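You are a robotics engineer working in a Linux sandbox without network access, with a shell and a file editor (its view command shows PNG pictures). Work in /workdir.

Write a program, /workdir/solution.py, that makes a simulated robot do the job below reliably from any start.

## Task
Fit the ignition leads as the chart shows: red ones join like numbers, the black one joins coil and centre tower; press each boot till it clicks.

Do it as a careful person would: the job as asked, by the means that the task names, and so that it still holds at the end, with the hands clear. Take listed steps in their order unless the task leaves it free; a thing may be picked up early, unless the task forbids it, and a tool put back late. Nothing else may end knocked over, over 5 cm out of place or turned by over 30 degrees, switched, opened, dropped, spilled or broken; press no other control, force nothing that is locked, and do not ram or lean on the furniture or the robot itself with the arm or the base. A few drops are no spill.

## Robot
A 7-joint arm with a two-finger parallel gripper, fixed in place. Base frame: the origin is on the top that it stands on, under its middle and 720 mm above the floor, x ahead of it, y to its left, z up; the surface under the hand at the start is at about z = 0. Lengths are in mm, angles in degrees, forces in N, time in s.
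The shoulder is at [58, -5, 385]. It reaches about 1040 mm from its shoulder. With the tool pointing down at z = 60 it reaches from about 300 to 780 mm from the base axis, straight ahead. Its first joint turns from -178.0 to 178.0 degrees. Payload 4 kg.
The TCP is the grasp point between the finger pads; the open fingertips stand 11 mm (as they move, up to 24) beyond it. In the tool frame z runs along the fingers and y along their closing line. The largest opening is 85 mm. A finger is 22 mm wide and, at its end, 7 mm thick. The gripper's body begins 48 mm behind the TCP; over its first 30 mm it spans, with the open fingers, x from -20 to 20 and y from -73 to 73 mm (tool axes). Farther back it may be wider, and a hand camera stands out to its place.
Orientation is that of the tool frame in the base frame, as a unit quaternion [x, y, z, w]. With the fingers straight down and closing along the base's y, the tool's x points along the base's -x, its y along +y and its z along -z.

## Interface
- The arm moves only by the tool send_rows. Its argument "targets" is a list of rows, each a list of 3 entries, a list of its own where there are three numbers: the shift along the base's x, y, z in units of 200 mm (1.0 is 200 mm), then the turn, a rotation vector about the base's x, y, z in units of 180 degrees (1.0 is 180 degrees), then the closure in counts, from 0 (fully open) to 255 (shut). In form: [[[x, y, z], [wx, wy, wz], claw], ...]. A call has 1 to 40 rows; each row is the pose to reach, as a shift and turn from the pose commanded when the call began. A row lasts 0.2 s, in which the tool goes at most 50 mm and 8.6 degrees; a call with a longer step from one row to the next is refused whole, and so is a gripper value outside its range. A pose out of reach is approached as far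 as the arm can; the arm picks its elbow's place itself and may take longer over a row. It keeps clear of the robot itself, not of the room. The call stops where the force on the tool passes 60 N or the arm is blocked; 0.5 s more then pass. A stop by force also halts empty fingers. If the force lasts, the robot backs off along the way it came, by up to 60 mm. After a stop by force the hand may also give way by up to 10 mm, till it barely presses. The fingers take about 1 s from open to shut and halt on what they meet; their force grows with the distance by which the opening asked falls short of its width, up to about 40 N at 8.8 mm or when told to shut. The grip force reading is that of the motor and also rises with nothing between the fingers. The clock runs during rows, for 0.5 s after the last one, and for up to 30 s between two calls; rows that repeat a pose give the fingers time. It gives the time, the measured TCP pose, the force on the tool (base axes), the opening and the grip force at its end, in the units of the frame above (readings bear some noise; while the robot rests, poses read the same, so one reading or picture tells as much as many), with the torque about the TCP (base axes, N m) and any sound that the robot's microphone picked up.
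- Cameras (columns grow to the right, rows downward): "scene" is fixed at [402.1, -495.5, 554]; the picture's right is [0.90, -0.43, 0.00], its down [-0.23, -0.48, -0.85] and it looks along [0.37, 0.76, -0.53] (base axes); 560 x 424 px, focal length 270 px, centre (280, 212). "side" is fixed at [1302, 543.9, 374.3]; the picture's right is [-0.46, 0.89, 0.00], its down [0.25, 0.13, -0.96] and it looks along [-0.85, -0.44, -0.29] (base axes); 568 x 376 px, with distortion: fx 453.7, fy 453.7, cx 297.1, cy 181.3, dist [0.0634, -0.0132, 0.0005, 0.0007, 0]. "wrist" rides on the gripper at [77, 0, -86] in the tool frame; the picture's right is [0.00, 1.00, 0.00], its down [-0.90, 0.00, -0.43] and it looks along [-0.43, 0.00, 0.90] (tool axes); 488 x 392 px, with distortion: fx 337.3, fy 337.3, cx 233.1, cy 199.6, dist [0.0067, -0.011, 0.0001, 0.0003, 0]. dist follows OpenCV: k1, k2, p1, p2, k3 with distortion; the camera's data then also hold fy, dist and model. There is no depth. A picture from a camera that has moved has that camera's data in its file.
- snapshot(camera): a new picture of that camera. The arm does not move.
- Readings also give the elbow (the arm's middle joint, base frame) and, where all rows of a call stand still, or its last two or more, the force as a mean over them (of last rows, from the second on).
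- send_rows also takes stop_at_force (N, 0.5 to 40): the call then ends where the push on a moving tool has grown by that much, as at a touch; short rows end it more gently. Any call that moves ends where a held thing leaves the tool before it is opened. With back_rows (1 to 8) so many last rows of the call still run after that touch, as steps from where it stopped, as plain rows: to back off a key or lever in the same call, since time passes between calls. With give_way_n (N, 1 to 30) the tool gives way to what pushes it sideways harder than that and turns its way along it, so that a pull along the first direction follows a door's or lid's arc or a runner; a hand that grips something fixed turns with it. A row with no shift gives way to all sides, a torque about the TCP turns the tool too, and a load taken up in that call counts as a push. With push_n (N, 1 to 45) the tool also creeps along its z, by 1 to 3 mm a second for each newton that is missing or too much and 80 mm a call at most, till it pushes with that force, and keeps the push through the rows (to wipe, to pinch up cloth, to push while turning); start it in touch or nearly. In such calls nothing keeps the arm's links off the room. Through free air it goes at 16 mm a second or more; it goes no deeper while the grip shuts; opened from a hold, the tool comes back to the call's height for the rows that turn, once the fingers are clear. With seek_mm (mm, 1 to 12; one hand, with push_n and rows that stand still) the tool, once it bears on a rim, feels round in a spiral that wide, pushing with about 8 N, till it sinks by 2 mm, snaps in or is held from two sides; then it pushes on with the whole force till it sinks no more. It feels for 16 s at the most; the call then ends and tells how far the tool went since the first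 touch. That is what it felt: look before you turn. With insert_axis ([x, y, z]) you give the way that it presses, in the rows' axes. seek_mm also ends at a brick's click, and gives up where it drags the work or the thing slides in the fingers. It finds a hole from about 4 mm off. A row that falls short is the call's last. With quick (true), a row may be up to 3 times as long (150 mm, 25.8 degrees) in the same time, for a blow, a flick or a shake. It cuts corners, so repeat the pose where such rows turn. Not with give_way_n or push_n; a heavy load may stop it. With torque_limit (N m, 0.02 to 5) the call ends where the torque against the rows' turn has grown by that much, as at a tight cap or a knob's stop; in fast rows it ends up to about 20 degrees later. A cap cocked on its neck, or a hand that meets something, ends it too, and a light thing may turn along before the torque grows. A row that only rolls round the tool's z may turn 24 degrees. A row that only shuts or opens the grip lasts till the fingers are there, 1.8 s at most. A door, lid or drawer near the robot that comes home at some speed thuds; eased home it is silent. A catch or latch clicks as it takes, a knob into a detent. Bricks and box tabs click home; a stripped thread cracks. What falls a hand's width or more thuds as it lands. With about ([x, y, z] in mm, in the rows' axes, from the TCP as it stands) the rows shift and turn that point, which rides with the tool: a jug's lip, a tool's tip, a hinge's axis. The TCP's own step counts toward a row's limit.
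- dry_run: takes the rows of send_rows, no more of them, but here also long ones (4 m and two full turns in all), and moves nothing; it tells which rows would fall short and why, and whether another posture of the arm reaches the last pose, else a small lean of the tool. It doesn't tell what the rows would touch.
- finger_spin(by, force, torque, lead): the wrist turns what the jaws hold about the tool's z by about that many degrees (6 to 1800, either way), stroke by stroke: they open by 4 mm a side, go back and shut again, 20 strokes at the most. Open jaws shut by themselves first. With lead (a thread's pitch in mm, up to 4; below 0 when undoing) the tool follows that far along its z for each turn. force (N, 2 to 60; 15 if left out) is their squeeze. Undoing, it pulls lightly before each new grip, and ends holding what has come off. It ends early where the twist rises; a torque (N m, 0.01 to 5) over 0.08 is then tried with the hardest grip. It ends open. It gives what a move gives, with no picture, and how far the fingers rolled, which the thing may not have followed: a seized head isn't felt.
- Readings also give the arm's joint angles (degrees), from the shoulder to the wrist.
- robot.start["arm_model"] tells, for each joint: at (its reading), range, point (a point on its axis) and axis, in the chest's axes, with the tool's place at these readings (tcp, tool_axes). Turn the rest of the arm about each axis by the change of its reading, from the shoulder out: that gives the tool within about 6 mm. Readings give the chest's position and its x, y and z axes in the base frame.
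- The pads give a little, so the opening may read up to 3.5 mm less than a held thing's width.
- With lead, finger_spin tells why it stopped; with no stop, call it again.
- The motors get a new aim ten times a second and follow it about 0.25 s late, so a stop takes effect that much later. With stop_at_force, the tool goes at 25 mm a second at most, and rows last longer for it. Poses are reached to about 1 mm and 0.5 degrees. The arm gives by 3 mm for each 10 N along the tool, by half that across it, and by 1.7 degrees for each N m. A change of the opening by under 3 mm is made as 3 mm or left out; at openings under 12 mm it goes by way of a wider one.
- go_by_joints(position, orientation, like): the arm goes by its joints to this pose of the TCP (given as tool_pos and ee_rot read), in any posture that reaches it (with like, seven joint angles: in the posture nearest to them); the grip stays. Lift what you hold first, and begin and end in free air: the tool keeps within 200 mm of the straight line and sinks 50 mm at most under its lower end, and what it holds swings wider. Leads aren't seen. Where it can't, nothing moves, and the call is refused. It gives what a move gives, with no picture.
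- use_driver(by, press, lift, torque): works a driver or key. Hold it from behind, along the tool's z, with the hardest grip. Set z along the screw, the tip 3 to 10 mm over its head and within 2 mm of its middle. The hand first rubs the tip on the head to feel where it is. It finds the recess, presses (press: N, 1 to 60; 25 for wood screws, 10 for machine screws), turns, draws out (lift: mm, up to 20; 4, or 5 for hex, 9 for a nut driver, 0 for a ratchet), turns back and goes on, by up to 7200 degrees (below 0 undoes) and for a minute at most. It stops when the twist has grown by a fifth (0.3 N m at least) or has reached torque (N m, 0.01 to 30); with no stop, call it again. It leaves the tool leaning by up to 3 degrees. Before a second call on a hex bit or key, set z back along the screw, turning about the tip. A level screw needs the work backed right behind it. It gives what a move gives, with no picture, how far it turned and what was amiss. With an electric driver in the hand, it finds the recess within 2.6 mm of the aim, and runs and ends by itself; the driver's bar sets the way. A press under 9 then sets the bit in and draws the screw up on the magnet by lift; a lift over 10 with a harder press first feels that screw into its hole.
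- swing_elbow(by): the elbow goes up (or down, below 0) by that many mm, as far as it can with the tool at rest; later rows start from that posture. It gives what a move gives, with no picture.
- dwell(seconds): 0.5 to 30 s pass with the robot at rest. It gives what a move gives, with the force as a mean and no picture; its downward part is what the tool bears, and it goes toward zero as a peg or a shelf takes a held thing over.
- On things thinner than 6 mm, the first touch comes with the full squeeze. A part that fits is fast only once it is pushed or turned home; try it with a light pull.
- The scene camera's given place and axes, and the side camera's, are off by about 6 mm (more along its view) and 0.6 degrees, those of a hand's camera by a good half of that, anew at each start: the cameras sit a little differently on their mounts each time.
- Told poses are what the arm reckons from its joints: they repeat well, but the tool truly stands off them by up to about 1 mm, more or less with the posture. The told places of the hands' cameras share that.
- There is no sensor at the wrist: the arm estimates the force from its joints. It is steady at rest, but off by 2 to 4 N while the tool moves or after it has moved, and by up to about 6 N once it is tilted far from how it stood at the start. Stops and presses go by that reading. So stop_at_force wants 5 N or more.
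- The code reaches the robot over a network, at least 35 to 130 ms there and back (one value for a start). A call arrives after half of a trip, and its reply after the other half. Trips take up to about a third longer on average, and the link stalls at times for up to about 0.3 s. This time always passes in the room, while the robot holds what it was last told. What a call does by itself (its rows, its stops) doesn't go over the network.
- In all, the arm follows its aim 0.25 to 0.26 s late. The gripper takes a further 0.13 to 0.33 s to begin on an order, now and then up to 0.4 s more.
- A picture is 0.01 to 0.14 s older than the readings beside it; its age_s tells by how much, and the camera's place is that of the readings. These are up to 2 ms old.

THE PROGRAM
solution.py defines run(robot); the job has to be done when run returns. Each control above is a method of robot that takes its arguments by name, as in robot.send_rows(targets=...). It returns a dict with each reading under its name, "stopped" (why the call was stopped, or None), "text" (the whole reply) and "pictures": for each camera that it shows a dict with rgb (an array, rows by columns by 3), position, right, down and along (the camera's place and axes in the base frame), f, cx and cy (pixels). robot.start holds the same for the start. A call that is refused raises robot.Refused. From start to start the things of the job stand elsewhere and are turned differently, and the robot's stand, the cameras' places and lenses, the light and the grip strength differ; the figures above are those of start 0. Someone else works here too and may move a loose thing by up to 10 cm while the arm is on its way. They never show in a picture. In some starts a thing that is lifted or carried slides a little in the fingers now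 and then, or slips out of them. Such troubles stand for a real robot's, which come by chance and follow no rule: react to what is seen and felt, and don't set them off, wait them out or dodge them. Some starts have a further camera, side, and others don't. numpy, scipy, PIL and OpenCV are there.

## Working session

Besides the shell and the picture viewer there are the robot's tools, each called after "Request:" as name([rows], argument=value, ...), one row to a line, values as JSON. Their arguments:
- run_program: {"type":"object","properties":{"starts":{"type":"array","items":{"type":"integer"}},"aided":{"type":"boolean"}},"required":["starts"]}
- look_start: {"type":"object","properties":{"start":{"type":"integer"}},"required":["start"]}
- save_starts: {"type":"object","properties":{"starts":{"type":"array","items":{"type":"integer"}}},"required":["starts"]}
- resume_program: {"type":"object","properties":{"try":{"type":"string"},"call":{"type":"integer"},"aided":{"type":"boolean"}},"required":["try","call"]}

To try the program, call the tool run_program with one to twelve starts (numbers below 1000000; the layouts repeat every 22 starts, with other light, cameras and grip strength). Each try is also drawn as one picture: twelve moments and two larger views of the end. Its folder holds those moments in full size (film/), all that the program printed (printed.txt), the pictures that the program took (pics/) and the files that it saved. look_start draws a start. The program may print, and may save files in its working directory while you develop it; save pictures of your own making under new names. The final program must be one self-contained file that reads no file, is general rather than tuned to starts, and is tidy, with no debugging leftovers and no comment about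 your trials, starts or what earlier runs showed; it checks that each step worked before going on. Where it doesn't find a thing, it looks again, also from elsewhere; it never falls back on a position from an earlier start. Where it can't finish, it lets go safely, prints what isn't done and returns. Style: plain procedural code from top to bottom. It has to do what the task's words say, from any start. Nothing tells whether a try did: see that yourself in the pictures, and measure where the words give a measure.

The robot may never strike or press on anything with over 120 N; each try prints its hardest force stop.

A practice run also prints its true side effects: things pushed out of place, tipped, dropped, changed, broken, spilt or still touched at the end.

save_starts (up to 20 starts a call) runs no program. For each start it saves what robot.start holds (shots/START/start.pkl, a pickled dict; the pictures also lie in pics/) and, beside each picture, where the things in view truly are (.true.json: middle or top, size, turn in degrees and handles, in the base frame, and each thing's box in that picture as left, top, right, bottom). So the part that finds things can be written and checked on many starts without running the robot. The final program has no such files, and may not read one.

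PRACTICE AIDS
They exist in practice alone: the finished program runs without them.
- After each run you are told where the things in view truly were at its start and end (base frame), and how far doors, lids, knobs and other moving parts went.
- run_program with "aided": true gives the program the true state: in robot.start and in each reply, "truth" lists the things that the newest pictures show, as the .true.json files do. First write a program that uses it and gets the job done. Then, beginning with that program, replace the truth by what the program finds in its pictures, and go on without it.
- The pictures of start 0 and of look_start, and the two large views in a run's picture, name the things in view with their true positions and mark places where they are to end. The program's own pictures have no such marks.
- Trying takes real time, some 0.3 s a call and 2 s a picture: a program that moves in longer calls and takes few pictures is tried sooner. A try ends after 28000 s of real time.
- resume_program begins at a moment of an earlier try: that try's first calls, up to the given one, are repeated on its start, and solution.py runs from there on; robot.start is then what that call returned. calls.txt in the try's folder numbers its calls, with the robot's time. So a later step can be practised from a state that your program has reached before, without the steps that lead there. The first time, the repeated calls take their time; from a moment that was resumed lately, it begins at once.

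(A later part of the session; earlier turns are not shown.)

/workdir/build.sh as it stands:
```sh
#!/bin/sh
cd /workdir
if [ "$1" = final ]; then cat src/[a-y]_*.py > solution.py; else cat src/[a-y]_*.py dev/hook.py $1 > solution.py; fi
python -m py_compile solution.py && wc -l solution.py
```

Request:
resume_program(try="030_start273", call=279)

```text
start 273: the program ran to its end; ended at 657 s after 9 calls; force stops 0; side effects: ig black a is still touched; picture: runs/031_start273/film.png
truly, at the start (base frame, mm): red ignition lead middle [65.0, 575.0, 4.0]; red lead boot middle [239.0, 757.0, 8.0], turned -44.0 degrees; red lead boot middle [-109.0, 393.0, 8.0], turned -44.0 degrees; red ignition lead middle [169.0, 618.0, 4.0]; red lead boot middle [333.0, 809.0, 8.0], turned -41.0 degrees; red lead boot middle [5.0, 427.0, 8.0], turned -41.0 degrees; red ignition lead middle [156.0, 533.0, 4.0]; red lead boot middle [322.0, 723.0, 8.0], turned -41.0 degrees; red lead boot middle [-9.0, 343.0, 8.0], turned -41.0 degrees; red ignition lead middle [226.0, 577.0, 4.0]; red lead boot middle [393.0, 767.0, 8.0], turned -41.0 degrees; red lead boot middle [60.0, 388.0, 8.0], turned -41.0 degrees; black ignition lead middle [138.0, 412.0, 5.0]; black lead boot middle [244.0, 528.0, 8.0], turned -42.0 degrees; black lead boot middle [32.0, 296.0, 8.0], turned -42.0 degrees; lead chart middle [459.0, 312.0, 133.0], turned -129.0 degrees
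truly, at the end (base frame, mm): red ignition lead middle [65.0, 575.0, 4.0]; red lead boot middle [239.0, 757.0, 8.0], turned -44.0 degrees; red lead boot middle [-109.0, 393.0, 8.0], turned -44.0 degrees; red ignition lead middle [290.0, 395.0, 238.0]; red lead boot middle [325.0, 458.0, 99.0], turned -33.0 degrees; red lead boot middle [238.0, 338.0, 119.0], turned 130.0 degrees; red ignition lead middle [156.0, 521.0, 6.0]; red lead boot middle [326.0, 707.0, 9.0], turned 136.0 degrees; red lead boot middle [-3.0, 326.0, 9.0], turned -42.0 degrees; red ignition lead middle [328.0, 439.0, 236.0]; red lead boot middle [376.0, 509.0, 99.0], turned -13.0 degrees; red lead boot middle [270.0, 371.0, 119.0], turned 31.0 degrees; black ignition lead middle [133.0, 324.0, 199.0]; black lead boot middle [4.0, 278.0, 171.0], turned 87.0 degrees; black lead boot middle [236.0, 370.0, 127.0], turned 161.0 degrees
[ 62. 288. 178.] [ 0.  -0.1  0. ] [-2.99  2.08  0.1 ] [112.2  44.8 -13.1 114.9  40.6  67.1   8.3] [-45.9, 275.8, 684.0] None []
[ 42. 287. 178.] [0.7 0.8 0.2] [-1.2  0.3 -2.2] [110.6  46.3 -21.3 114.7  44.1  70.9   4.2] [-40.9, 284.9, 677.1] None []
[ 22. 285. 178.] [ 0.4  0.9 -0.2] [-1.6  2.6 -1.7] [111.6  47.4 -26.  114.7  46.3  73.2   1.1] [-48.0, 288.9, 671.9] None []
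[  2. 282. 178.] [0.8 0.6 0.3] [-0.2  0.3 -0.2] [110.6  49.6 -33.5 114.5  49.4  77.2  -2.3] [-46.1, 300.1, 660.1] None []
[-17. 277. 178.] [0.2 0.5 0.5] [-0.3  1.3 -0.8] [109.7  53.1 -41.8 114.4  52.9  82.6  -7.4] [-45.9, 317.0, 641.0] None []
```

```bash
cd /workdir && cat src/b_board.py
```

```text
def plate_patch(job, view, image, u, v, half, step):
    """A square of the plate round a board point, as seen from straight above."""
    offsets = np.arange(-half, half + step / 2, step)
    points = (grid(offsets, offsets, [0]) + (u, v, PLATE_TOP)).reshape(len(offsets), -1, 3)
    return sample(view, image, to_base(job, points), np.nan)


def spot_labels(job, view, reach):
    """The white number labels that a view shows within reach of their places: (index, column, row)."""
    white = view.rgb.min(2).astype(np.float32)
    step, found = 0.5, []
    for k, (u, v, half) in enumerate(LABELS):
        if hidden(job, view, to_base(job, grid([u - half, u + half], [v - half, v + half], [PLATE_TOP]))).any():
            continue
        patch = plate_patch(job, view, white, u, v, half + 3 + reach, step)
        if np.isnan(patch).any():
            continue
        a, b = np.meshgrid(*[np.arange(-half - 3, half + 3.1, step)] * 2)
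        beyond = np.maximum(np.abs(a), np.abs(b)) - half
        edge = np.float32(-np.sign(beyond) * (np.abs(beyond) < 2.6))
        templates = [edge * (side > 0) * (np.abs(along) < half - 1) / (10 * half / step)
                     for side, along in ((a, b), (-a, b), (b, a), (-b, a))]
        sides = [cv2.matchTemplate(patch, template, cv2.TM_CCORR) for template in templates]
        score = cv2.resize(sum(sides) + 2 * np.min(sides, 0), None, fx=5, fy=5, interpolation=cv2.INTER_CUBIC)
        i, j = np.unravel_index(score.argmax(), score.shape)
        if min(side[i // 5, j // 5] for side in sides) > 0.22 * patch.max():
            seen = (u + (i - 2) * step / 5 - reach, v + (j - 2) * step / 5 - reach, PLATE_TOP)
            found.append((k, *project(view, to_base(job, seen))[:2]))
    return found


def label_errors(job, view, seen):
    """How many pixels the labels seen lie from where the view should show them."""
    places = np.array([(u, v, PLATE_TOP) for u, v, _ in LABELS])[seen[:, 0].astype(int)]
    return np.stack(project(view, to_base(job, places), float)[:2], 1) - seen[:, 1:]


def calibrate(job, raw_views):
    """Fit the board's place and the hand camera's mounting to the labels. False if they don't fit."""
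    def misses(x, spots):
        place_board(job, *x[:3])
        errors = [label_errors(job, remounted(view, x[3:]), seen) for view, seen in zip(raw_views, spots) if len(seen)]
        return np.concatenate([np.concatenate(errors).ravel(), x[3:] / (15, 15, 15, 25, 25, 25)])

    x = np.r_[job.origin[:2], job.yaw, np.zeros(6)]
    for reach in (18, 8, 3):
        spots = [np.array(spot_labels(job, remounted(view, x[3:]), reach), float) for view in raw_views]
        if sum(map(len, spots)) < 8:
            return False
        x = least_squares(misses, x, args=(spots,), loss="cauchy", f_scale=reach / 6).x
        errors = np.abs(misses(x, spots)[:-6])
    job.mount_error = x[3:]
    return np.median(errors) < 0.6 and len(errors) >= 32


def registered(job, view):
    """The view, turned a little so that the labels in it lie where they are known to be."""
    seen = np.array(spot_labels(job, view, 6), float)
    if len(seen) < 3:
        return view

    def misses(x):
        return np.r_[label_errors(job, remounted(view, np.r_[0, 0, 0, x]), seen).ravel(), x / 8]

    return remounted(view, np.r_[0, 0, 0, least_squares(misses, np.zeros(3), loss="soft_l1", f_scale=0.4).x])
```

```bash
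cd /workdir && cat src/c_leads.py
```

```text
# ---------------------------------------------------------------- finding the leads

CABLE = {"red": 455, "black": 265}
BOOT_LENGTH = 50
SEATED = 19
# Distances back from a boot's mouth, each with its radius there.
BOOT_PROFILE = np.array([(2, 8.8), (8, 8.4), (15, 8.3), (22, 8.3), (29, 8.5),
                         (34, 8.8), (39, 7.5), (44, 6.0), (49, 4.8), (56, 4.0)])
EDGE_BIAS = {"red": 0.0, "black": 0.5}
NO_CABLES = cKDTree([(0, 0, 9999)])


def read_light(job, views):
    """The colour of the grey plug block, by which all pictures are balanced."""
    spots = to_base(job, grid((-304, -232, -160), np.arange(-20, 21, 5), [42]))
    job.grey = np.nanmedian(np.concatenate([sample(v, v.rgb.astype(np.float32), spots, np.nan) for v in views]), 0)


def outline(mask, unknown):
    """Signed distance in pixels to the edge of a mask, above 0 inside, from a mask of twice the size."""
    inside = cv2.distanceTransform(np.uint8(mask), cv2.DIST_L2, 5)
    outside = cv2.distanceTransform(np.uint8(~mask), cv2.DIST_L2, 5)
    signed = np.clip(np.where(mask, inside - 0.5, 0.5 - outside), -200, 200) / 2
    return [cv2.resize(np.float32(image), None, fx=0.5, fy=0.5, interpolation=cv2.INTER_AREA)
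            for image in (signed, ~unknown)]


def wide_parts(mask, radius):
    """The parts of a mask that a disc of this radius fits into."""
    cores = cv2.distanceTransform(np.uint8(mask), cv2.DIST_L2, 5) > radius
    return cv2.distanceTransform(np.uint8(~cores), cv2.DIST_L2, 5) < radius + 8


def finger_tip(opening):
    """How far the fingertips stand beyond the TCP."""
    return 23.3 - 12.3 * (opening / 85) ** 2.5


def finger_mask(job, view, shape):
    """Where the robot's own fingers are, in a picture of twice the size."""
    mask, half = np.zeros(shape, np.uint8), max(job.opening, 17) / 2
    for side in (-1, 1):
        tip = grid((-13, 13), side * np.array((half - 2.5, half + 9.5)), [finger_tip(2 * half) + 2])
        root = grid((-20, 20), side * np.array((half - 4.5, half + 33.5)), [-40])
        pixels = np.stack(project(view, job.at + np.concatenate([tip, root]) @ job.at_r.T)[:2], 1)
        cv2.fillConvexPoly(mask, cv2.convexHull(np.int32(2 * pixels)), 1)
    return mask > 0


def backdrop(job, view):
    """For each pixel the board's depth, whether it shows the brown cap, and whether it shows something dark:
    the coil, the robot's stand or the gap behind the bench."""
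    cols, rows = np.meshgrid(np.arange(view.rgb.shape[1]), np.arange(view.rgb.shape[0]))
    x, y = (cols - view.centre[0]) / view.focal[0], (rows - view.centre[1]) / view.focal[1]
    rays = np.stack([x, y, np.ones(x.shape)], -1) @ view.axes.T
    depth = board_depth(job, view.eye, rays)
    behind = to_board(job, view.eye + rays * depth[..., None])[..., :2]
    cap, coil = [cv2.dilate(np.uint8(norm(behind - TERMINALS[name][:2]) < 50), np.ones((5, 5)))
                 for name in ("centre tower", "coil")]
    levels = np.array([view.eye + rays * (z - view.eye[2]) / np.minimum(rays[..., 2:], -0.01) for z in (20, 60, 100)])
    stand = distance_to(levels, STAND_BOXES, STAND_CYLINDERS).min(0) < 10
    return depth, cap, coil | stand | (to_board(job, levels[0])[..., 1] > 240)


def find_colours(job, view):
    """Give a view its maps of red and black: distance to the edge, whether it can tell, and the board's depth."""
    depth, *parts = backdrop(job, view)
    balanced = np.stack(channels(view, 0.5), -1) / np.float32(job.grey + 4)
    r, g, b, on_cap, on_dark_part = [cv2.resize(image, None, fx=2, fy=2) for image in (*cv2.split(balanced), *parts)]
    blue = np.maximum(b - r, 0) / 2
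    bright, dim = np.maximum(np.maximum(r, g - blue / 2), b - blue), np.minimum(np.minimum(r, g), b)
    red = r / np.maximum(g, b) > 1.7 + 0.8 * on_cap
    fingers = finger_mask(job, view, red.shape)
    black = (3 * bright - 2 * dim < 0.85) & ~red & ~fingers
    under_red = cv2.dilate(np.uint8(red), np.ones((7, 7))) > 0
    dark_ground = wide_parts(black, 44) | black & (on_dark_part > 0)
    view.maps = {"red": cv2.merge(outline(red & ~fingers, fingers) + [depth]),
                 "black": cv2.merge(outline(black, fingers | under_red & ~black | dark_ground) + [depth])}
    return view


def measure(view, colour, points):
    """How deep inside that colour points appear (mm, below 0 outside), and whether the view can tell."""
    cols, rows, depth = project(view, points)
    signed, known, board = np.moveaxis(lookup(view.maps[colour], cols, rows), -1, 0)
    return (signed + EDGE_BIAS[colour]) * depth / view.focal[0], (known > 0.99) & (depth > 60) & (depth < board + 4)


def thickness(views, colour, points):
    """The radius of lead that all views allow round points; -99 where fewer than two can tell."""
    least, count = np.full(len(points), 99, np.float32), np.zeros(len(points), int)
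    left = np.arange(len(points))
    for view in views:
        inside, known = measure(view, colour, points[left])
        least[left] = np.minimum(least[left], np.where(known, inside, 99))
        count[left] += known
        left = left[least[left] > -8]
    return np.where(count >= 2, least, -99)


def carve(job, views, colour):
    """Points over the bench that lie in leads of a colour, with the thickness there."""
    points = to_base(job, grid(np.arange(-560, 440, 8), np.arange(-400, 200, 8), np.arange(-92, 380, 8)))
    points = points[thickness(views, colour, points) > -6]
    points = points[room_round(job, points, for_hand=False) > -4]
    points = (points[:, None] + grid(*[(-8 / 3, 0, 8 / 3)] * 3)).reshape(-1, 3)
    thick = thickness(views, colour, points)
    return points[thick > 0.5], thick[thick > 0.5]


def distance_to(p, boxes, cylinders):
    room = np.full(p.shape[:-1], 999, np.float32)
    x, y, z = np.float32(np.moveaxis(p, -1, 0))
    gaps = [[np.maximum(a - c, c - b) for a, b, c in zip(low, high, (x, y, z))] for low, high in boxes]
    gaps += [[np.hypot(x - x0, y - y0) - radius, np.maximum(z - high, low - z)]
             for x0, y0, radius, low, high in cylinders]
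    for gap in gaps:
        room = np.minimum(room, np.sqrt(sum(np.maximum(g, 0) ** 2 for g in gap)) + np.minimum(np.max(gap, 0), 0))
    return room


def room_round(job, points, for_hand=True):
    """Distance from points to the bench, the board and the robot's stand; for the hand also to
    the fitted boots, the space of the chart and the wall behind it."""
    p = to_board(job, points)
    posts = [(u, v, 9, 0, z + 20) if for_hand and name in job.fitted else (u, v, 4.5, 0, z)
             for name, (u, v, z) in TERMINALS.items()]
    room = np.minimum(distance_to(p, BOXES, CYLINDERS + posts), distance_to(points, STAND_BOXES, STAND_CYLINDERS))
    if not for_hand:
        return np.minimum(room, np.maximum(p[..., 2], -240 - p[..., 1]))
    chart = np.minimum(np.maximum((75 + 0.5 * p[..., 2] - p[..., 1]) * 0.89, p[..., 2] - 275), 320 - p[..., 1])
    return np.minimum(np.minimum(room, chart), np.maximum(p[..., 2], -310 - p[..., 1]))


def boot_score(views, colour, mouth, axis, blur, least_views=2):
    """How well the outlines of boots fit the views, 1 at best. The axis points out of the mouth."""
    total, count = 0, 0
    back, radius = BOOT_PROFILE[:, :1], BOOT_PROFILE[:, 1:]
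    for view in views:
        ray = unit(mouth - 20 * axis - view.eye)
        side = unit(np.cross(axis, ray))
        ahead = np.cross(side, axis) * -np.sign((axis * ray).sum(-1, keepdims=True))
        spine = mouth[:, None] - back * axis[:, None]
        rim = [mouth + 8.3 * (np.cos(a) * ahead + np.sin(a) * side) for a in (-0.8, -0.4, 0, 0.4, 0.8)]
        edge = np.concatenate([spine + radius * side[:, None], spine - radius * side[:, None], np.stack(rim, 1)], 1)
        inside, known = measure(view, colour, np.concatenate([edge, spine[:, 1::2]], 1))
        miss = np.concatenate([inside[:, :-5], np.minimum(inside[:, -5:] - 0.7 * radius[1::2, 0], 0)], 1) / blur
        match = 1 - np.where(miss > 0, 1, 2.5) * miss ** 2 / (miss ** 2 + np.where(miss > 0, 1, 2.5))
        weight = known * np.r_[np.ones(20), np.full(5, 2), np.ones(5)]
        total, count = total + (weight * match).sum(1), count + weight.sum(1)
    return total / np.maximum(count, 35 * least_views)


def climb(score, x, spread, rounds=12, tries=48):
    """Improve each row of x by random steps that get smaller. Gives the rows and their scores."""
    random = np.random.default_rng(0)
    for k in range(rounds):
        steps = random.normal(size=(tries, 1, x.shape[1])) * spread * 0.08 ** (k / rounds)
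        steps *= random.uniform(0.2, 1, (tries, 1, 1))
        steps[0] = 0
        scores = score((x + steps).reshape(-1, x.shape[1])).reshape(tries, -1)
        x = x + steps[scores.argmax(0), 0]
    return x, scores.max(0)


def fit_boots(views, colour, mouths, axes, blur, spread=3.0):
    def score(x):
        axis = unit(x[:, 3:])
        return boot_score(views, colour, x[:, :3] + 20 * axis, axis, blur)

    x, scores = climb(score, np.c_[mouths - 20 * axes, axes], np.repeat((spread, spread / 18), 3), rounds=16)
    return x[:, :3] + 20 * unit(x[:, 3:]), unit(x[:, 3:]), scores


def best_apart(mouths, axes, scores, count):
    """Indices of the best boots that are not the same boot twice."""
    kept = []
    middles = mouths - 20 * axes
    for k in np.argsort(-scores)[:3000]:
        if all(norm(middles[k] - middles[j]) > (16 if axes[k] @ axes[j] > 0.7 else 0) for j in kept):
            kept.append(k)
            if len(kept) == count:
                break
    return kept


def all_ways(count):
    """Unit vectors spread evenly over the sphere."""
    k = np.arange(count) + 0.5
    height, angle = 2 * k / count - 1, 2.39996 * k
    return np.c_[np.c_[np.cos(angle), np.sin(angle)] * np.sqrt(1 - height ** 2)[:, None], height]


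def find_boots(views, colour, points, thick):
    """Boots of a colour among carved points, best first."""
    order = np.argsort(-thick)[:np.count_nonzero(thick > 5.3)]
    seeds = points[order[rank_in_cell(points[order] // 7) == 0][:1500]]
    ways = all_ways(240)
    axes, mouths = np.tile(ways, (len(seeds), 1)), (seeds[:, None] + 17 * ways).reshape(-1, 3)
    for back, least in ((46, -1.5), (5, 1.5), (30, 2.5)):
        keep = thickness(views, colour, mouths - back * axes) > least
        mouths, axes = mouths[keep], axes[keep]
    if not len(mouths):
        return []
    scores = [boot_score(views, colour, mouths[k:k + 5000], axes[k:k + 5000], 3.0) for k in range(0, len(mouths), 5000)]
    keep = best_apart(mouths, axes, np.concatenate(scores), 40 if colour == "red" else 24)
    mouths, axes, _ = fit_boots(views, colour, mouths[keep], axes[keep], 2.5, 5.0)
    mouths, axes, scores = fit_boots(views, colour, mouths, axes, 1.5, 2.0)
    boots = []
    for k in np.argsort(-scores):
        middle = mouths[k] - 18 * axes[k]
        if scores[k] > 0.4 and all(norm(middle - b.mouth + 18 * b.axis) > 14 for b in boots):
            boots.append(SimpleNamespace(colour=colour, mouth=mouths[k], axis=axes[k], score=scores[k], on=None))
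            rest_on_bench(boots[-1])
    return boots


def rest_on_bench(boot):
    """Correct a boot that seems to be sunk a little into the bench."""
    ends = np.array([boot.mouth, boot.mouth - 34 * boot.axis])
    sunk = 8.5 * norm(boot.axis[:2]) - ends[:, 2]
    if 0 < sunk.max() < 7:
        ends[:, 2] += sunk if abs(boot.axis[2]) < 0.1 else sunk.max()
        boot.mouth, boot.axis = ends[0], unit(ends[0] - ends[1])


def rank_in_cell(cells):
    """For each row, how many rows before it are the same."""
    keys = cells @ 211.0 ** np.arange(cells.shape[1])
    order = np.argsort(keys, kind="stable")
    ranks = np.empty(len(keys), int)
    ranks[order] = np.arange(len(keys)) - np.searchsorted(keys[order], keys[order])
    return ranks


def trace(job, views, boot, ends, others=NO_CABLES):
    """Follow the cable from a boot for its known length, shunning the cables of other leads.
    Gives a cost and a path to each of the ends, and last those of the best way to anywhere."""
    steps = round(CABLE[boot.colour] / 10)
    bends = np.array([(0, 0)] + [(size * np.cos(a), size * np.sin(a)) for size, n in ((0.1, 6), (0.22, 10), (0.4, 12))
                                 for a in np.arange(n) * 2 * np.pi / n + size])
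    paths, ways, costs = (boot.mouth - BOOT_LENGTH * boot.axis)[None, None], -boot.axis[None], np.zeros(1)
    found = [(np.inf, None)] * len(ends)
    for step in range(1, steps + 3):
        first, second = across(ways)
        ways = unit(ways[:, None] + bends[:, :1] * first[:, None] + bends[:, 1:] * second[:, None])
        points = paths[:, -1:] + 10 * ways
        seen = 0
        costs = costs[:, None] + 14 * norm(bends) ** 2
        for view in views:
            inside, known = measure(view, boot.colour, points)
            costs = costs + np.where(known, np.minimum(np.maximum(3.2 - inside, 0) ** 2 / 8, 3), 0.25) * 4 / len(views)
            seen = seen + known
        costs, points, ways = (costs + 0.5 * (seen < 2)).ravel(), points.reshape(-1, 3), ways.reshape(-1, 3)
        order = np.argsort(costs)
        order = order[rank_in_cell(np.c_[points[order] // 4, ways[order] // 0.25]) == 0]
        keep = order[np.argsort(costs[order] + 1.5 * rank_in_cell(points[order] // 24))[:260]]
        paths, ways = np.concatenate([paths[keep // len(bends)], points[keep, None]], 1), ways[keep]
        costs = (costs[keep] + np.clip(-3 - room_round(job, points[keep], for_hand=False), 0, 10)
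                 + 4 * (others.query(points[keep], distance_upper_bound=9)[0] < 9))
        for k, end in enumerate(ends if step >= steps - 3 else ()):
            gap = norm(paths[:, -1] - end.mouth + BOOT_LENGTH * end.axis)
            total = costs + (gap / 5) ** 2 + 10 * (1 - ways @ end.axis) + 2 * (step - CABLE[boot.colour] / 10) ** 2
            if total.min() < found[k][0]:
                found[k] = (total.min(), paths[total.argmin()])
    return found + [(costs.min(), paths[costs.argmin(), :-2])]


def centred(views, colour, cable):
    """A traced cable, moved onto the middle of what the views show."""
    aside, rise = grid(np.arange(-6, 6.1, 0.75), np.arange(-10, 10.1, 1)).T
    first, second = across(unit(np.gradient(cable, axis=0)))
    points = cable[:, None] + aside[:, None] * first[:, None] + rise[:, None] * second[:, None]
    costs = 0.002 * (aside ** 2 + rise ** 2)
    for view in views:
        inside, known = measure(view, colour, points)
        costs = costs + np.where(known, np.minimum(np.maximum(4.5 - inside, 0) ** 2, 16), 1)
    return points[np.arange(len(cable)), costs.argmin(1)]


def colour_for(name):
    return "black" if name in ("coil", "centre tower") else "red"


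def boot_on(job, name):
    """The boot as it stands when pressed home on a terminal."""
    mouth = to_base(job, TERMINALS[name]) - SEATED * UP
    return SimpleNamespace(colour=colour_for(name), mouth=mouth, axis=-UP, score=0.8, on=name)


def is_bare(job, views, name):
    """Whether the views show a terminal bare (True) or with its boot on (False); None if they don't tell."""
    points = to_base(job, TERMINALS[name]) + np.outer((5, 10, 15), UP)
    bare, covered = 0, 0
    for view in views:
        (red, known), (black, _) = measure(view, "red", points), measure(view, "black", points)
        own = red if colour_for(name) == "red" else black
        bare, covered = bare + (known & (np.maximum(red, black) < -3)).sum(), covered + (known & (own > 3)).sum()
    return True if bare >= max(2, covered / 2) else False if covered >= 5 and not bare else None


def best_links(links, count):
    """The cheapest choice of so many links (cost, ends, path) that share no end; each one short costs 400."""
    best = (400 * count, [])
    for k, link in enumerate(links if count else ()):
        if link[0] * count < best[0]:
            cost, rest = best_links([other for other in links[k + 1:] if not set(other[1]) & set(link[1])], count - 1)
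            best = min(best, (link[0] + cost, [link] + rest), key=lambda choice: choice[0])
    return best


def find_leads(job, views, colour, boots):
    """Pair loose boots with each other, and with fitted boots whose other end is loose, by their cables."""
    open_pairs = [pair for pair in PAIRS if colour_for(pair[0]) == colour and not job.fitted >= set(pair)]
    ends = [boot_on(job, name) for pair in open_pairs for name in pair if name in job.fitted] + boots
    traces = [trace(job, views, end, ends) for end in ends]
    links, aloft = [], [100 * (end.mouth[2] > 110) for end in ends]
    for i, end in enumerate(ends):
        if end.on or end.score > 0.6 and traces[i][-1][0] < 200:
            links.append((-100 if end.on else 380 - 100 * end.score + aloft[i], [i], traces[i][-1][1]))
        for j in range(i + 1, len(ends)):
            (cost, path), (other, _) = sorted([traces[i][j], traces[j][i]], key=lambda way: way[0])
            cost += 0.1 * min(other, 300) + 150 * (1.8 - end.score - ends[j].score)
            if cost < 300 and not ends[j].on:
                cost += -400 if end.on else aloft[i] + aloft[j]
                links.append((cost, [i, j], path if path is traces[i][j][1] else path[::-1]))
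    links = best_links(sorted(links, key=lambda link: link[0]), len(open_pairs))[1]
    leads = [SimpleNamespace(colour=colour, ends=[ends[i] for i in two], cable=centred(views, colour, path), cost=cost)
             for cost, two, path in links]
    whole = [lead.cable for lead in leads if len(lead.ends) == 2]
    for lead in leads:
        if whole and len(lead.ends) == 1:
            path = trace(job, views, lead.ends[0], [], cKDTree(np.concatenate(whole)))[-1][1]
            lead.cable = centred(views, colour, path)
    return leads


def read_scene(job, views):
    """The leads that are not yet fitted at both ends, and the points of all leads that stand high."""
    leads, high = [], [np.full((1, 3), 9999.0)]
    for colour in CABLE:
        standing = [boot_on(job, name).mouth + 20 * UP for name in job.fitted if colour_for(name) == colour]
        points, thick = carve(job, views, colour)
        high.append(points[(points[:, 2] > 40) & (thick > 1.5)][::2])
        boots = [boot for boot in find_boots(views, colour, points, thick)
                 if all(norm(middle - boot.mouth + 20 * boot.axis) > 25 for middle in standing)]
        leads += find_leads(job, views, colour, boots[:14])
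    return SimpleNamespace(views=views, leads=leads, high=np.concatenate(high))
```

```bash
cd /workdir && ./build.sh final && python -m py_compile solution.py && grep -nE "truth|open\(|pickle|imwrite|dev\b|start [0-9]" solution.py; md5sum solution.py; cp solution.py dev/final_v10.py
```

```text
1497 solution.py
fe84d66fb9b89db61e591e03fd25c861  solution.py
```

Request:
run_program(starts=[1022,1023,1024,1025,1026,1027,1028,1029,1030,1031,1032,1033])

```text
start 1022: the program ran to its end; ended at 1221 s after 577 calls; force stops 0; side effects: none; picture: runs/032_start1022/film.png
truly, at the start (base frame, mm): red ignition lead middle [617.0, 152.0, 4.0]; red lead boot middle [448.0, -35.0, 8.0], turned 138.0 degrees; red lead boot middle [787.0, 338.0, 8.0], turned 138.0 degrees; red ignition lead middle [423.0, 73.0, 4.0]; red lead boot middle [200.0, -43.0, 8.0], turned 113.0 degrees; red lead boot middle [635.0, 209.0, 8.0], turned 125.0 degrees; red ignition lead middle [583.0, 239.0, 6.0]; red lead boot middle [437.0, 34.0, 10.0], turned 134.0 degrees; red lead boot middle [729.0, 444.0, 8.0], turned 142.0 degrees; red ignition lead middle [465.0, 150.0, 7.0]; red lead boot middle [257.0, 8.0, 9.0], turned -50.0 degrees; red lead boot middle [678.0, 284.0, 9.0], turned 117.0 degrees; black ignition lead middle [549.0, 272.0, 5.0]; black lead boot middle [439.0, 160.0, 8.0], turned 136.0 degrees; black lead boot middle [659.0, 385.0, 8.0], turned 136.0 degrees
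truly, at the end (base frame, mm): red ignition lead middle [418.0, 315.0, 237.0]; red lead boot middle [382.0, 249.0, 99.0], turned 147.0 degrees; red lead boot middle [469.0, 370.0, 119.0], turned -128.0 degrees; red ignition lead middle [387.0, 246.0, 221.0]; red lead boot middle [280.0, 147.0, 99.0], turned 148.0 degrees; red lead boot middle [502.0, 337.0, 119.0], turned -89.0 degrees; red ignition lead middle [377.0, 271.0, 236.0]; red lead boot middle [331.0, 198.0, 99.0], turned 158.0 degrees; red lead boot middle [436.0, 337.0, 119.0], turned -142.0 degrees; red ignition lead middle [349.0, 196.0, 215.0]; red lead boot middle [229.0, 96.0, 99.0], turned -67.0 degrees; red lead boot middle [469.0, 304.0, 119.0], turned 137.0 degrees; black ignition lead middle [519.0, 393.0, 210.0]; black lead boot middle [572.0, 439.0, 135.0], turned -164.0 degrees; black lead boot middle [469.0, 337.0, 127.0], turned -30.0 degrees
All five leads are fitted.

start 1023: the program ran to its end; ended at 1290 s after 568 calls; force stops 0; side effects: none; picture: runs/032_start1023/film.png
truly, at the start (base frame, mm): red ignition lead middle [657.0, 180.0, 4.0]; red lead boot middle [494.0, -12.0, 8.0], turned 140.0 degrees; red lead boot middle [820.0, 372.0, 8.0], turned 140.0 degrees; red ignition lead middle [530.0, 106.0, 4.0]; red lead boot middle [354.0, -74.0, 8.0], turned 136.0 degrees; red lead boot middle [706.0, 286.0, 8.0], turned 136.0 degrees; red ignition lead middle [588.0, 214.0, 4.0]; red lead boot middle [420.0, 26.0, 8.0], turned 138.0 degrees; red lead boot middle [756.0, 402.0, 8.0], turned 138.0 degrees; red ignition lead middle [451.0, 107.0, 4.0]; red lead boot middle [271.0, -69.0, 8.0], turned 134.0 degrees; red lead boot middle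 [624.0, 290.0, 8.0], turned 140.0 degrees; black ignition lead middle [563.0, 283.0, 5.0]; black lead boot middle [461.0, 164.0, 8.0], turned 139.0 degrees; black lead boot middle [666.0, 402.0, 8.0], turned 139.0 degrees; lead chart middle [299.0, 417.0, 133.0], turned 46.0 degrees
truly, at the end (base frame, mm): red ignition lead middle [387.0, 248.0, 221.0]; red lead boot middle [280.0, 147.0, 99.0], turned 157.0 degrees; red lead boot middle [502.0, 337.0, 119.0], turned -109.0 degrees; red ignition lead middle [377.0, 272.0, 236.0]; red lead boot middle [331.0, 198.0, 99.0], turned 148.0 degrees; red lead boot middle [436.0, 337.0, 119.0], turned -128.0 degrees; red ignition lead middle [345.0, 204.0, 215.0]; red lead boot middle [229.0, 96.0, 99.0], turned 157.0 degrees; red lead boot middle [469.0, 304.0, 119.0], turned -89.0 degrees; red ignition lead middle [417.0, 313.0, 237.0]; red lead boot middle [381.0, 249.0, 99.0], turned 148.0 degrees; red lead boot middle [469.0, 370.0, 119.0], turned -107.0 degrees; black ignition lead middle [517.0, 393.0, 209.0]; black lead boot middle [572.0, 439.0, 135.0], turned 155.0 degrees; black lead boot middle [469.0, 337.0, 127.0], turned -1.0 degrees
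All five leads are fitted.

start 1024: the program ran to its end; ended at 1172 s after 537 calls; force stops 0; side effects: none; picture: runs/032_start1024/film.png
truly, at the start (base frame, mm): red ignition lead middle [398.0, 132.0, 4.0]; red lead boot middle [649.0, 155.0, 8.0], turned -85.0 degrees; red lead boot middle [147.0, 109.0, 8.0], turned -88.0 degrees; red ignition lead middle [531.0, 63.0, 11.0]; red lead boot middle [776.0, 106.0, 8.0], turned 90.0 degrees; red lead boot middle [300.0, -32.0, 18.0], turned -64.0 degrees; red ignition lead middle [484.0, 79.0, 4.0]; red lead boot middle [736.0, 75.0, 8.0], turned -91.0 degrees; red lead boot middle [232.0, 83.0, 8.0], turned -91.0 degrees; red ignition lead middle [651.0, 2.0, 4.0]; red lead boot middle [901.0, -27.0, 8.0], turned -96.0 degrees; red lead boot middle [400.0, 28.0, 8.0], turned -95.0 degrees; black ignition lead middle [407.0, -38.0, 10.0]; black lead boot middle [562.0, -61.0, 16.0], turned 83.0 degrees; black lead boot middle [251.0, -18.0, 8.0], turned -97.0 degrees; lead chart middle [496.0, -307.0, 133.0], turned 173.0 degrees
truly, at the end (base frame, mm): red ignition lead middle [480.0, -129.0, 237.0]; red lead boot middle [554.0, -106.0, 99.0], turned -67.0 degrees; red lead boot middle [406.0, -130.0, 119.0], turned 37.0 degrees; red ignition lead middle [541.0, -127.0, 236.0]; red lead boot middle [626.0, -106.0, 99.0], turned -102.0 degrees; red lead boot middle [453.0, -129.0, 119.0], turned 48.0 degrees; red ignition lead middle [553.0, -101.0, 221.0]; red lead boot middle [698.0, -106.0, 99.0], turned -68.0 degrees; red lead boot middle [407.0, -83.0, 119.0], turned 43.0 degrees; red ignition lead middle [612.0, -99.0, 215.0]; red lead boot middle [770.0,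 -106.0, 99.0], turned -57.0 degrees; red lead boot middle [453.0, -83.0, 119.0], turned 44.0 degrees; black ignition lead middle [359.0, -109.0, 210.0]; black lead boot middle [285.0, -106.0, 135.0], turned -78.0 degrees; black lead boot middle [430.0, -106.0, 127.0], turned 180.0 degrees
All five leads are fitted.

start 1025: the program ran to its end; ended at 1032 s after 466 calls; force stops 0; side effects: none; picture: runs/032_start1025/film.png
truly, at the start (base frame, mm): red ignition lead middle [545.0, 243.0, 4.0]; red lead boot middle [797.0, 243.0, 8.0], turned -90.0 degrees; red lead boot middle [293.0, 244.0, 8.0], turned -90.0 degrees; red ignition lead middle [555.0, 203.0, 4.0]; red lead boot middle [807.0, 203.0, 8.0], turned -90.0 degrees; red lead boot middle [303.0, 203.0, 8.0], turned -90.0 degrees; red ignition lead middle [467.0, 173.0, 4.0]; red lead boot middle [720.0, 169.0, 8.0], turned -91.0 degrees; red lead boot middle [215.0, 176.0, 8.0], turned -91.0 degrees; red ignition lead middle [587.0, 151.0, 4.0]; red lead boot middle [839.0, 159.0, 8.0], turned -88.0 degrees; red lead boot middle [335.0, 143.0, 8.0], turned -88.0 degrees; black ignition lead middle [379.0, 118.0, 5.0]; black lead boot middle [536.0, 102.0, 8.0], turned -96.0 degrees; black lead boot middle [223.0, 133.0, 8.0], turned -96.0 degrees
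truly, at the end (base frame, mm): red ignition lead middle [541.0, -24.0, 236.0]; red lead boot middle [626.0, -6.0, 99.0], turned -77.0 degrees; red lead boot middle [453.0, -29.0, 119.0], turned 7.0 degrees; red ignition lead middle [483.0, -27.0, 237.0]; red lead boot middle [554.0, -6.0, 99.0], turned -78.0 degrees; red lead boot middle [407.0, -29.0, 119.0], turned 57.0 degrees; red ignition lead middle [612.0, 1.0, 214.0]; red lead boot middle [770.0, -6.0, 99.0], turned -58.0 degrees; red lead boot middle [453.0, 17.0, 119.0], turned 34.0 degrees; red ignition lead middle [553.0, 0.0, 221.0]; red lead boot middle [698.0, -6.0, 99.0], turned -68.0 degrees; red lead boot middle [407.0, 17.0, 119.0], turned 27.0 degrees; black ignition lead middle [356.0, -14.0, 209.0]; black lead boot middle [430.0, -6.0, 127.0], turned -75.0 degrees; black lead boot middle [285.0, -6.0, 135.0], turned 151.0 degrees
All five leads are fitted.

start 1026: the program ran to its end; ended at 1092 s after 494 calls; force stops 0; side effects: none; picture: runs/032_start1026/film.png
truly, at the start (base frame, mm): red ignition lead middle [595.0, 135.0, 4.0]; red lead boot middle [429.0, -55.0, 8.0], turned 139.0 degrees; red lead boot middle [763.0, 322.0, 8.0], turned 138.0 degrees; red ignition lead middle [498.0, 88.0, 4.0]; red lead boot middle [317.0, -88.0, 8.0], turned 133.0 degrees; red lead boot middle [666.0, 274.0, 8.0], turned 142.0 degrees; red ignition lead middle [566.0, 211.0, 4.0]; red lead boot middle [395.0, 25.0, 8.0], turned 137.0 degrees; red lead boot middle [736.0, 396.0, 8.0], turned 137.0 degrees; red ignition lead middle [456.0, 151.0, 4.0]; red lead boot middle [270.0, -18.0, 8.0], turned 132.0 degrees; red lead boot middle [643.0, 321.0, 8.0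], turned 132.0 degrees; black ignition lead middle [562.0, 286.0, 5.0]; black lead boot middle [451.0, 175.0, 8.0], turned 135.0 degrees; black lead boot middle [673.0, 397.0, 8.0], turned 135.0 degrees
truly, at the end (base frame, mm): red ignition lead middle [386.0, 246.0, 221.0]; red lead boot middle [280.0, 147.0, 99.0], turned 127.0 degrees; red lead boot middle [502.0, 337.0, 119.0], turned -54.0 degrees; red ignition lead middle [376.0, 272.0, 236.0]; red lead boot middle [331.0, 198.0, 99.0], turned 118.0 degrees; red lead boot middle [436.0, 337.0, 119.0], turned -71.0 degrees; red ignition lead middle [343.0, 200.0, 216.0]; red lead boot middle [229.0, 96.0, 99.0], turned 178.0 degrees; red lead boot middle [469.0, 304.0, 119.0], turned 22.0 degrees; red ignition lead middle [416.0, 317.0, 237.0]; red lead boot middle [382.0, 249.0, 99.0], turned 118.0 degrees; red lead boot middle [470.0, 370.0, 119.0], turned -62.0 degrees; black ignition lead middle [519.0, 396.0, 208.0]; black lead boot middle [572.0, 439.0, 135.0], turned -167.0 degrees; black lead boot middle [470.0, 337.0, 127.0], turned -31.0 degrees
All five leads are fitted.

start 1027: the program ran to its end; ended at 1193 s after 536 calls; force stops 0; side effects: none; picture: runs/032_start1027/film.png
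truly, at the start (base frame, mm): red ignition lead middle [607.0, 147.0, 4.0]; red lead boot middle [438.0, -40.0, 8.0], turned 138.0 degrees; red lead boot middle [776.0, 334.0, 8.0], turned 138.0 degrees; red ignition lead middle [447.0, 83.0, 4.0]; red lead boot middle [241.0, -63.0, 8.0], turned 125.0 degrees; red lead boot middle [653.0, 228.0, 8.0], turned 125.0 degrees; red ignition lead middle [586.0, 272.0, 11.0]; red lead boot middle [540.0, 28.0, 9.0], turned 1.0 degrees; red lead boot middle [692.0, 497.0, 9.0], turned 146.0 degrees; red ignition lead middle [542.0, 214.0, 4.0]; red lead boot middle [357.0, 45.0, 8.0], turned 141.0 degrees; red lead boot middle [738.0, 372.0, 8.0], turned 132.0 degrees; black ignition lead middle [560.0, 266.0, 5.0]; black lead boot middle [441.0, 164.0, 8.0], turned 134.0 degrees; black lead boot middle [689.0, 355.0, 8.0], turned 122.0 degrees
truly, at the end (base frame, mm): red ignition lead middle [377.0, 273.0, 236.0]; red lead boot middle [331.0, 198.0, 99.0], turned 118.0 degrees; red lead boot middle [436.0, 337.0, 119.0], turned -75.0 degrees; red ignition lead middle [386.0, 247.0, 222.0]; red lead boot middle [280.0, 147.0, 99.0], turned 102.0 degrees; red lead boot middle [502.0, 337.0, 119.0], turned -43.0 degrees; red ignition lead middle [417.0, 319.0, 237.0]; red lead boot middle [382.0, 249.0, 99.0], turned 88.0 degrees; red lead boot middle [469.0, 370.0, 119.0], turned -107.0 degrees; red ignition lead middle [345.0, 203.0, 215.0]; red lead boot middle [229.0, 96.0, 99.0], turned 147.0 degrees; red lead boot middle [469.0, 304.0, 119.0], turned -89.0 degrees; black ignition lead middle [518.0, 388.0, 210.0]; black lead boot middle [469.0, 337.0, 127.0], turned 139.0 degrees; black lead boot middle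 [572.0, 439.0, 135.0], turned 99.0 degrees
All five leads are fitted.

start 1028: the program ran to its end; ended at 1001 s after 459 calls; force stops 0; side effects: none; picture: runs/032_start1028/film.png
truly, at the start (base frame, mm): red ignition lead middle [623.0, 133.0, 4.0]; red lead boot middle [446.0, -47.0, 8.0], turned 135.0 degrees; red lead boot middle [799.0, 313.0, 8.0], turned 135.0 degrees; red ignition lead middle [553.0, 93.0, 4.0]; red lead boot middle [378.0, -88.0, 8.0], turned 136.0 degrees; red lead boot middle [727.0, 275.0, 8.0], turned 136.0 degrees; red ignition lead middle [572.0, 189.0, 4.0]; red lead boot middle [395.0, 9.0, 8.0], turned 136.0 degrees; red lead boot middle [748.0, 369.0, 8.0], turned 136.0 degrees; red ignition lead middle [442.0, 134.0, 4.0]; red lead boot middle [257.0, -36.0, 8.0], turned 132.0 degrees; red lead boot middle [628.0, 305.0, 8.0], turned 132.0 degrees; black ignition lead middle [560.0, 283.0, 5.0]; black lead boot middle [451.0, 169.0, 8.0], turned 137.0 degrees; black lead boot middle [668.0, 397.0, 8.0], turned 136.0 degrees; lead chart middle [349.0, 479.0, 133.0], turned 45.0 degrees
truly, at the end (base frame, mm): red ignition lead middle [345.0, 203.0, 215.0]; red lead boot middle [229.0, 96.0, 99.0], turned 158.0 degrees; red lead boot middle [469.0, 304.0, 119.0], turned -88.0 degrees; red ignition lead middle [417.0, 315.0, 237.0]; red lead boot middle [381.0, 249.0, 99.0], turned 137.0 degrees; red lead boot middle [470.0, 370.0, 119.0], turned -92.0 degrees; red ignition lead middle [385.0, 246.0, 221.0]; red lead boot middle [280.0, 147.0, 99.0], turned 168.0 degrees; red lead boot middle [502.0, 337.0, 119.0], turned -68.0 degrees; red ignition lead middle [377.0, 271.0,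 236.0]; red lead boot middle [331.0, 198.0, 99.0], turned 156.0 degrees; red lead boot middle [436.0, 337.0, 119.0], turned -127.0 degrees; black ignition lead middle [518.0, 398.0, 207.0]; black lead boot middle [572.0, 439.0, 135.0], turned 175.0 degrees; black lead boot middle [469.0, 337.0, 127.0], turned -21.0 degrees
All five leads are fitted.

start 1029: the program ran to its end; ended at 1145 s after 496 calls; force stops 0; side effects: none; picture: runs/032_start1029/film.png
truly, at the start (base frame, mm): red ignition lead middle [448.0, -118.0, 4.0]; red lead boot middle [608.0, -312.0, 8.0], turned -139.0 degrees; red lead boot middle [305.0, 89.0, 8.0], turned -148.0 degrees; red ignition lead middle [655.0, -201.0, 7.0]; red lead boot middle [855.0, -354.0, 8.0], turned -130.0 degrees; red lead boot middle [452.0, -52.0, 10.0], turned -136.0 degrees; red ignition lead middle [536.0, -99.0, 4.0]; red lead boot middle [720.0, -269.0, 8.0], turned -126.0 degrees; red lead boot middle [372.0, 92.0, 8.0], turned -141.0 degrees; red ignition lead middle [552.0, -173.0, 6.0]; red lead boot middle [729.0, -352.0, 9.0], turned -140.0 degrees; red lead boot middle [375.0, 7.0, 9.0], turned 44.0 degrees; black ignition lead middle [388.0, -102.0, 5.0]; black lead boot middle [502.0, -211.0, 8.0], turned -134.0 degrees; black lead boot middle [275.0, 7.0, 8.0], turned -134.0 degrees
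truly, at the end (base frame, mm): red ignition lead middle [438.0, -329.0, 236.0]; red lead boot middle [509.0, -376.0, 99.0], turned -113.0 degrees; red lead boot middle [371.0, -271.0, 119.0], turned -15.0 degrees; red ignition lead middle [505.0, -364.0, 215.0]; red lead boot middle [611.0, -478.0, 99.0], turned -93.0 degrees; red lead boot middle [403.0, -239.0, 119.0], turned -13.0 degrees; red ignition lead middle [466.0, -327.0, 220.0]; red lead boot middle [560.0, -427.0, 99.0], turned -16.0 degrees; red lead boot middle [370.0, -205.0, 119.0], turned 78.0 degrees; red ignition lead middle [398.0, -289.0, 237.0]; red lead boot middle [458.0, -325.0, 99.0], turned -32.0 degrees; red lead boot middle [337.0, -238.0, 119.0], turned -93.0 degrees; black ignition lead middle [316.0, -190.0, 211.0]; black lead boot middle [369.0, -238.0, 127.0], turned -90.0 degrees; black lead boot middle [268.0, -135.0, 135.0], turned 81.0 degrees
All five leads are fitted.

start 1030: the program ran to its end; ended at 1199 s after 535 calls; force stops 0; side effects: none; picture: runs/032_start1030/film.png
truly, at the start (base frame, mm): red ignition lead middle [603.0, -102.0, 4.0]; red lead boot middle [783.0, -278.0, 8.0], turned -134.0 degrees; red lead boot middle [423.0, 74.0, 8.0], turned -134.0 degrees; red ignition lead middle [629.0, -193.0, 4.0]; red lead boot middle [812.0, -367.0, 8.0], turned -134.0 degrees; red lead boot middle [447.0, -20.0, 8.0], turned -134.0 degrees; red ignition lead middle [475.0, -158.0, 4.0]; red lead boot middle [636.0, -352.0, 8.0], turned -140.0 degrees; red lead boot middle [322.0, 42.0, 8.0], turned -143.0 degrees; red ignition lead middle [549.0, -216.0, 8.0]; red lead boot middle [738.0, -382.0, 8.0], turned -133.0 degrees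; red lead boot middle [345.0, -71.0, 23.0], turned -110.0 degrees; black ignition lead middle [431.0, -162.0, 5.0]; black lead boot middle [546.0, -269.0, 8.0], turned -133.0 degrees; black lead boot middle [316.0, -55.0, 8.0], turned -133.0 degrees; lead chart middle [336.0, -466.0, 133.0], turned 134.0 degrees
truly, at the end (base frame, mm): red ignition lead middle [392.0, -289.0, 237.0]; red lead boot middle [458.0, -325.0, 99.0], turned -123.0 degrees; red lead boot middle [337.0, -238.0, 119.0], turned -16.0 degrees; red ignition lead middle [505.0, -360.0, 215.0]; red lead boot middle [611.0, -477.0, 99.0], turned -93.0 degrees; red lead boot middle [404.0, -238.0, 119.0], turned -32.0 degrees; red ignition lead middle [462.0, -321.0, 221.0]; red lead boot middle [560.0, -427.0, 99.0], turned -102.0 degrees; red lead boot middle [370.0, -205.0, 119.0], turned -2.0 degrees; red ignition lead middle [437.0, -330.0, 236.0]; red lead boot middle [509.0, -376.0, 99.0], turned -112.0 degrees; red lead boot middle [371.0, -271.0, 119.0], turned -1.0 degrees; black ignition lead middle [317.0, -189.0, 210.0]; black lead boot middle [268.0, -135.0, 135.0], turned -77.0 degrees; black lead boot middle [370.0, -238.0, 127.0], turned 70.0 degrees
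All five leads are fitted.

start 1031: the program ran to its end; ended at 1268 s after 537 calls; force stops 0; side effects: none; picture: runs/032_start1031/film.png
truly, at the start (base frame, mm): red ignition lead middle [553.0, -181.0, 4.0]; red lead boot middle [730.0, -360.0, 8.0], turned -135.0 degrees; red lead boot middle [375.0, -1.0, 8.0], turned -135.0 degrees; red ignition lead middle [573.0, -291.0, 4.0]; red lead boot middle [745.0, -476.0, 8.0], turned -137.0 degrees; red lead boot middle [407.0, -102.0, 8.0], turned -141.0 degrees; red ignition lead middle [356.0, -186.0, 7.0]; red lead boot middle [570.0, -320.0, 8.0], turned 61.0 degrees; red lead boot middle [146.0, -47.0, 9.0], turned -127.0 degrees; red ignition lead middle [449.0, -217.0, 4.0]; red lead boot middle [579.0, -432.0, 8.0], turned -145.0 degrees; red lead boot middle [310.0, -7.0, 8.0], turned -140.0 degrees; black ignition lead middle [393.0, -261.0, 5.0]; black lead boot middle [506.0, -371.0, 8.0], turned -135.0 degrees; black lead boot middle [278.0, -154.0, 8.0], turned -132.0 degrees
truly, at the end (base frame, mm): red ignition lead middle [321.0, -360.0, 237.0]; red lead boot middle [387.0, -396.0, 99.0], turned -133.0 degrees; red lead boot middle [266.0, -308.0, 119.0], turned -17.0 degrees; red ignition lead middle [365.0, -401.0, 236.0]; red lead boot middle [438.0, -447.0, 99.0], turned -112.0 degrees; red lead boot middle [300.0, -341.0, 119.0], turned -40.0 degrees; red ignition lead middle [433.0, -433.0, 216.0]; red lead boot middle [540.0, -549.0, 99.0], turned 167.0 degrees; red lead boot middle [333.0, -308.0, 119.0], turned 63.0 degrees; red ignition lead middle [388.0, -391.0, 221.0]; red lead boot middle [489.0, -498.0, 99.0], turned -113.0 degrees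; red lead boot middle [300.0, -276.0, 119.0], turned -2.0 degrees; black ignition lead middle [245.0, -260.0, 210.0]; black lead boot middle [299.0, -308.0, 127.0], turned -101.0 degrees; black lead boot middle [198.0, -205.0, 135.0], turned 89.0 degrees
All five leads are fitted.

start 1032: the program ran to its end; ended at 1067 s after 482 calls; force stops 0; side effects: none; picture: runs/032_start1032/film.png
truly, at the start (base frame, mm): red ignition lead middle [553.0, 19.0, -9.0]; red lead boot middle [738.0, -16.0, -137.0], turned -35.0 degrees; red lead boot middle [324.0, 94.0, 8.0], turned 66.0 degrees; red ignition lead middle [721.0, -224.0, 8.0]; red lead boot middle [885.0, -415.0, 8.0], turned -136.0 degrees; red lead boot middle [594.0, -11.0, 24.0], turned -146.0 degrees; red ignition lead middle [616.0, -99.0, 4.0]; red lead boot middle [811.0, -258.0, 8.0], turned -128.0 degrees; red lead boot middle [422.0, 62.0, 8.0], turned -130.0 degrees; red ignition lead middle [625.0, -227.0, 4.0]; red lead boot middle [804.0, -404.0, 8.0], turned -135.0 degrees; red lead boot middle [446.0, -49.0, 8.0], turned -135.0 degrees; black ignition lead middle [459.0, -105.0, 5.0]; black lead boot middle [560.0, -225.0, 8.0], turned -140.0 degrees; black lead boot middle [358.0, 16.0, 8.0], turned -140.0 degrees; lead chart middle [405.0, -452.0, 133.0], turned 134.0 degrees
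truly, at the end (base frame, mm): red ignition lead middle [437.0, -253.0, 237.0]; red lead boot middle [494.0, -290.0, 99.0], turned 144.0 degrees; red lead boot middle [373.0, -202.0, 119.0], turned -18.0 degrees; red ignition lead middle [502.0, -285.0, 221.0]; red lead boot middle [595.0, -392.0, 99.0], turned -76.0 degrees; red lead boot middle [406.0, -169.0, 119.0], turned 98.0 degrees; red ignition lead middle [545.0, -327.0, 215.0]; red lead boot middle [646.0, -443.0, 99.0], turned -14.0 degrees; red lead boot middle [439.0, -202.0, 119.0], turned 78.0 degrees; red ignition lead middle [480.0, -289.0, 236.0]; red lead boot middle [544.0, -341.0, 99.0], turned -102.0 degrees; red lead boot middle [406.0, -236.0, 119.0], turned -62.0 degrees; black ignition lead middle [356.0, -154.0, 210.0]; black lead boot middle [304.0, -100.0, 135.0], turned -13.0 degrees; black lead boot middle [405.0, -202.0, 127.0], turned 88.0 degrees
All five leads are fitted.

start 1033: the program ran to its end; ended at 1298 s after 552 calls; force stops 0; side effects: none; picture: runs/032_start1033/film.png
truly, at the start (base frame, mm): red ignition lead middle [484.0, 276.0, 9.0]; red lead boot middle [272.0, 141.0, 9.0], turned 125.0 degrees; red lead boot middle [711.0, 385.0, 8.0], turned -66.0 degrees; red ignition lead middle [452.0, 133.0, 4.0]; red lead boot middle [287.0, -58.0, 8.0], turned 139.0 degrees; red lead boot middle [624.0, 316.0, 8.0], turned 133.0 degrees; red ignition lead middle [519.0, 273.0, 4.0]; red lead boot middle [346.0, 90.0, 8.0], turned 132.0 degrees; red lead boot middle [692.0, 455.0, 8.0], turned 131.0 degrees; red ignition lead middle [367.0, 211.0, 4.0]; red lead boot middle [178.0, 44.0, 8.0], turned 131.0 degrees; red lead boot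 middle [559.0, 375.0, 8.0], turned 130.0 degrees; black ignition lead middle [509.0, 365.0, 5.0]; black lead boot middle [393.0, 259.0, 8.0], turned 132.0 degrees; black lead boot middle [625.0, 470.0, 8.0], turned 132.0 degrees
truly, at the end (base frame, mm): red ignition lead middle [316.0, 316.0, 222.0]; red lead boot middle [209.0, 218.0, 99.0], turned 68.0 degrees; red lead boot middle [432.0, 408.0, 119.0], turned -11.0 degrees; red ignition lead middle [345.0, 386.0, 237.0]; red lead boot middle [311.0, 320.0, 99.0], turned 138.0 degrees; red lead boot middle [399.0, 440.0, 119.0], turned -62.0 degrees; red ignition lead middle [275.0, 273.0, 214.0]; red lead boot middle [158.0, 167.0, 99.0], turned 167.0 degrees; red lead boot middle [399.0, 375.0, 119.0], turned -98.0 degrees; red ignition lead middle [307.0, 344.0, 236.0]; red lead boot middle [260.0, 269.0, 99.0], turned 157.0 degrees; red lead boot middle [366.0, 408.0, 119.0], turned -107.0 degrees; black ignition lead middle [448.0, 463.0, 209.0]; black lead boot middle [501.0, 510.0, 135.0], turned -165.0 degrees; black lead boot middle [399.0, 408.0, 127.0], turned -21.0 degrees
All five leads are fitted.
```

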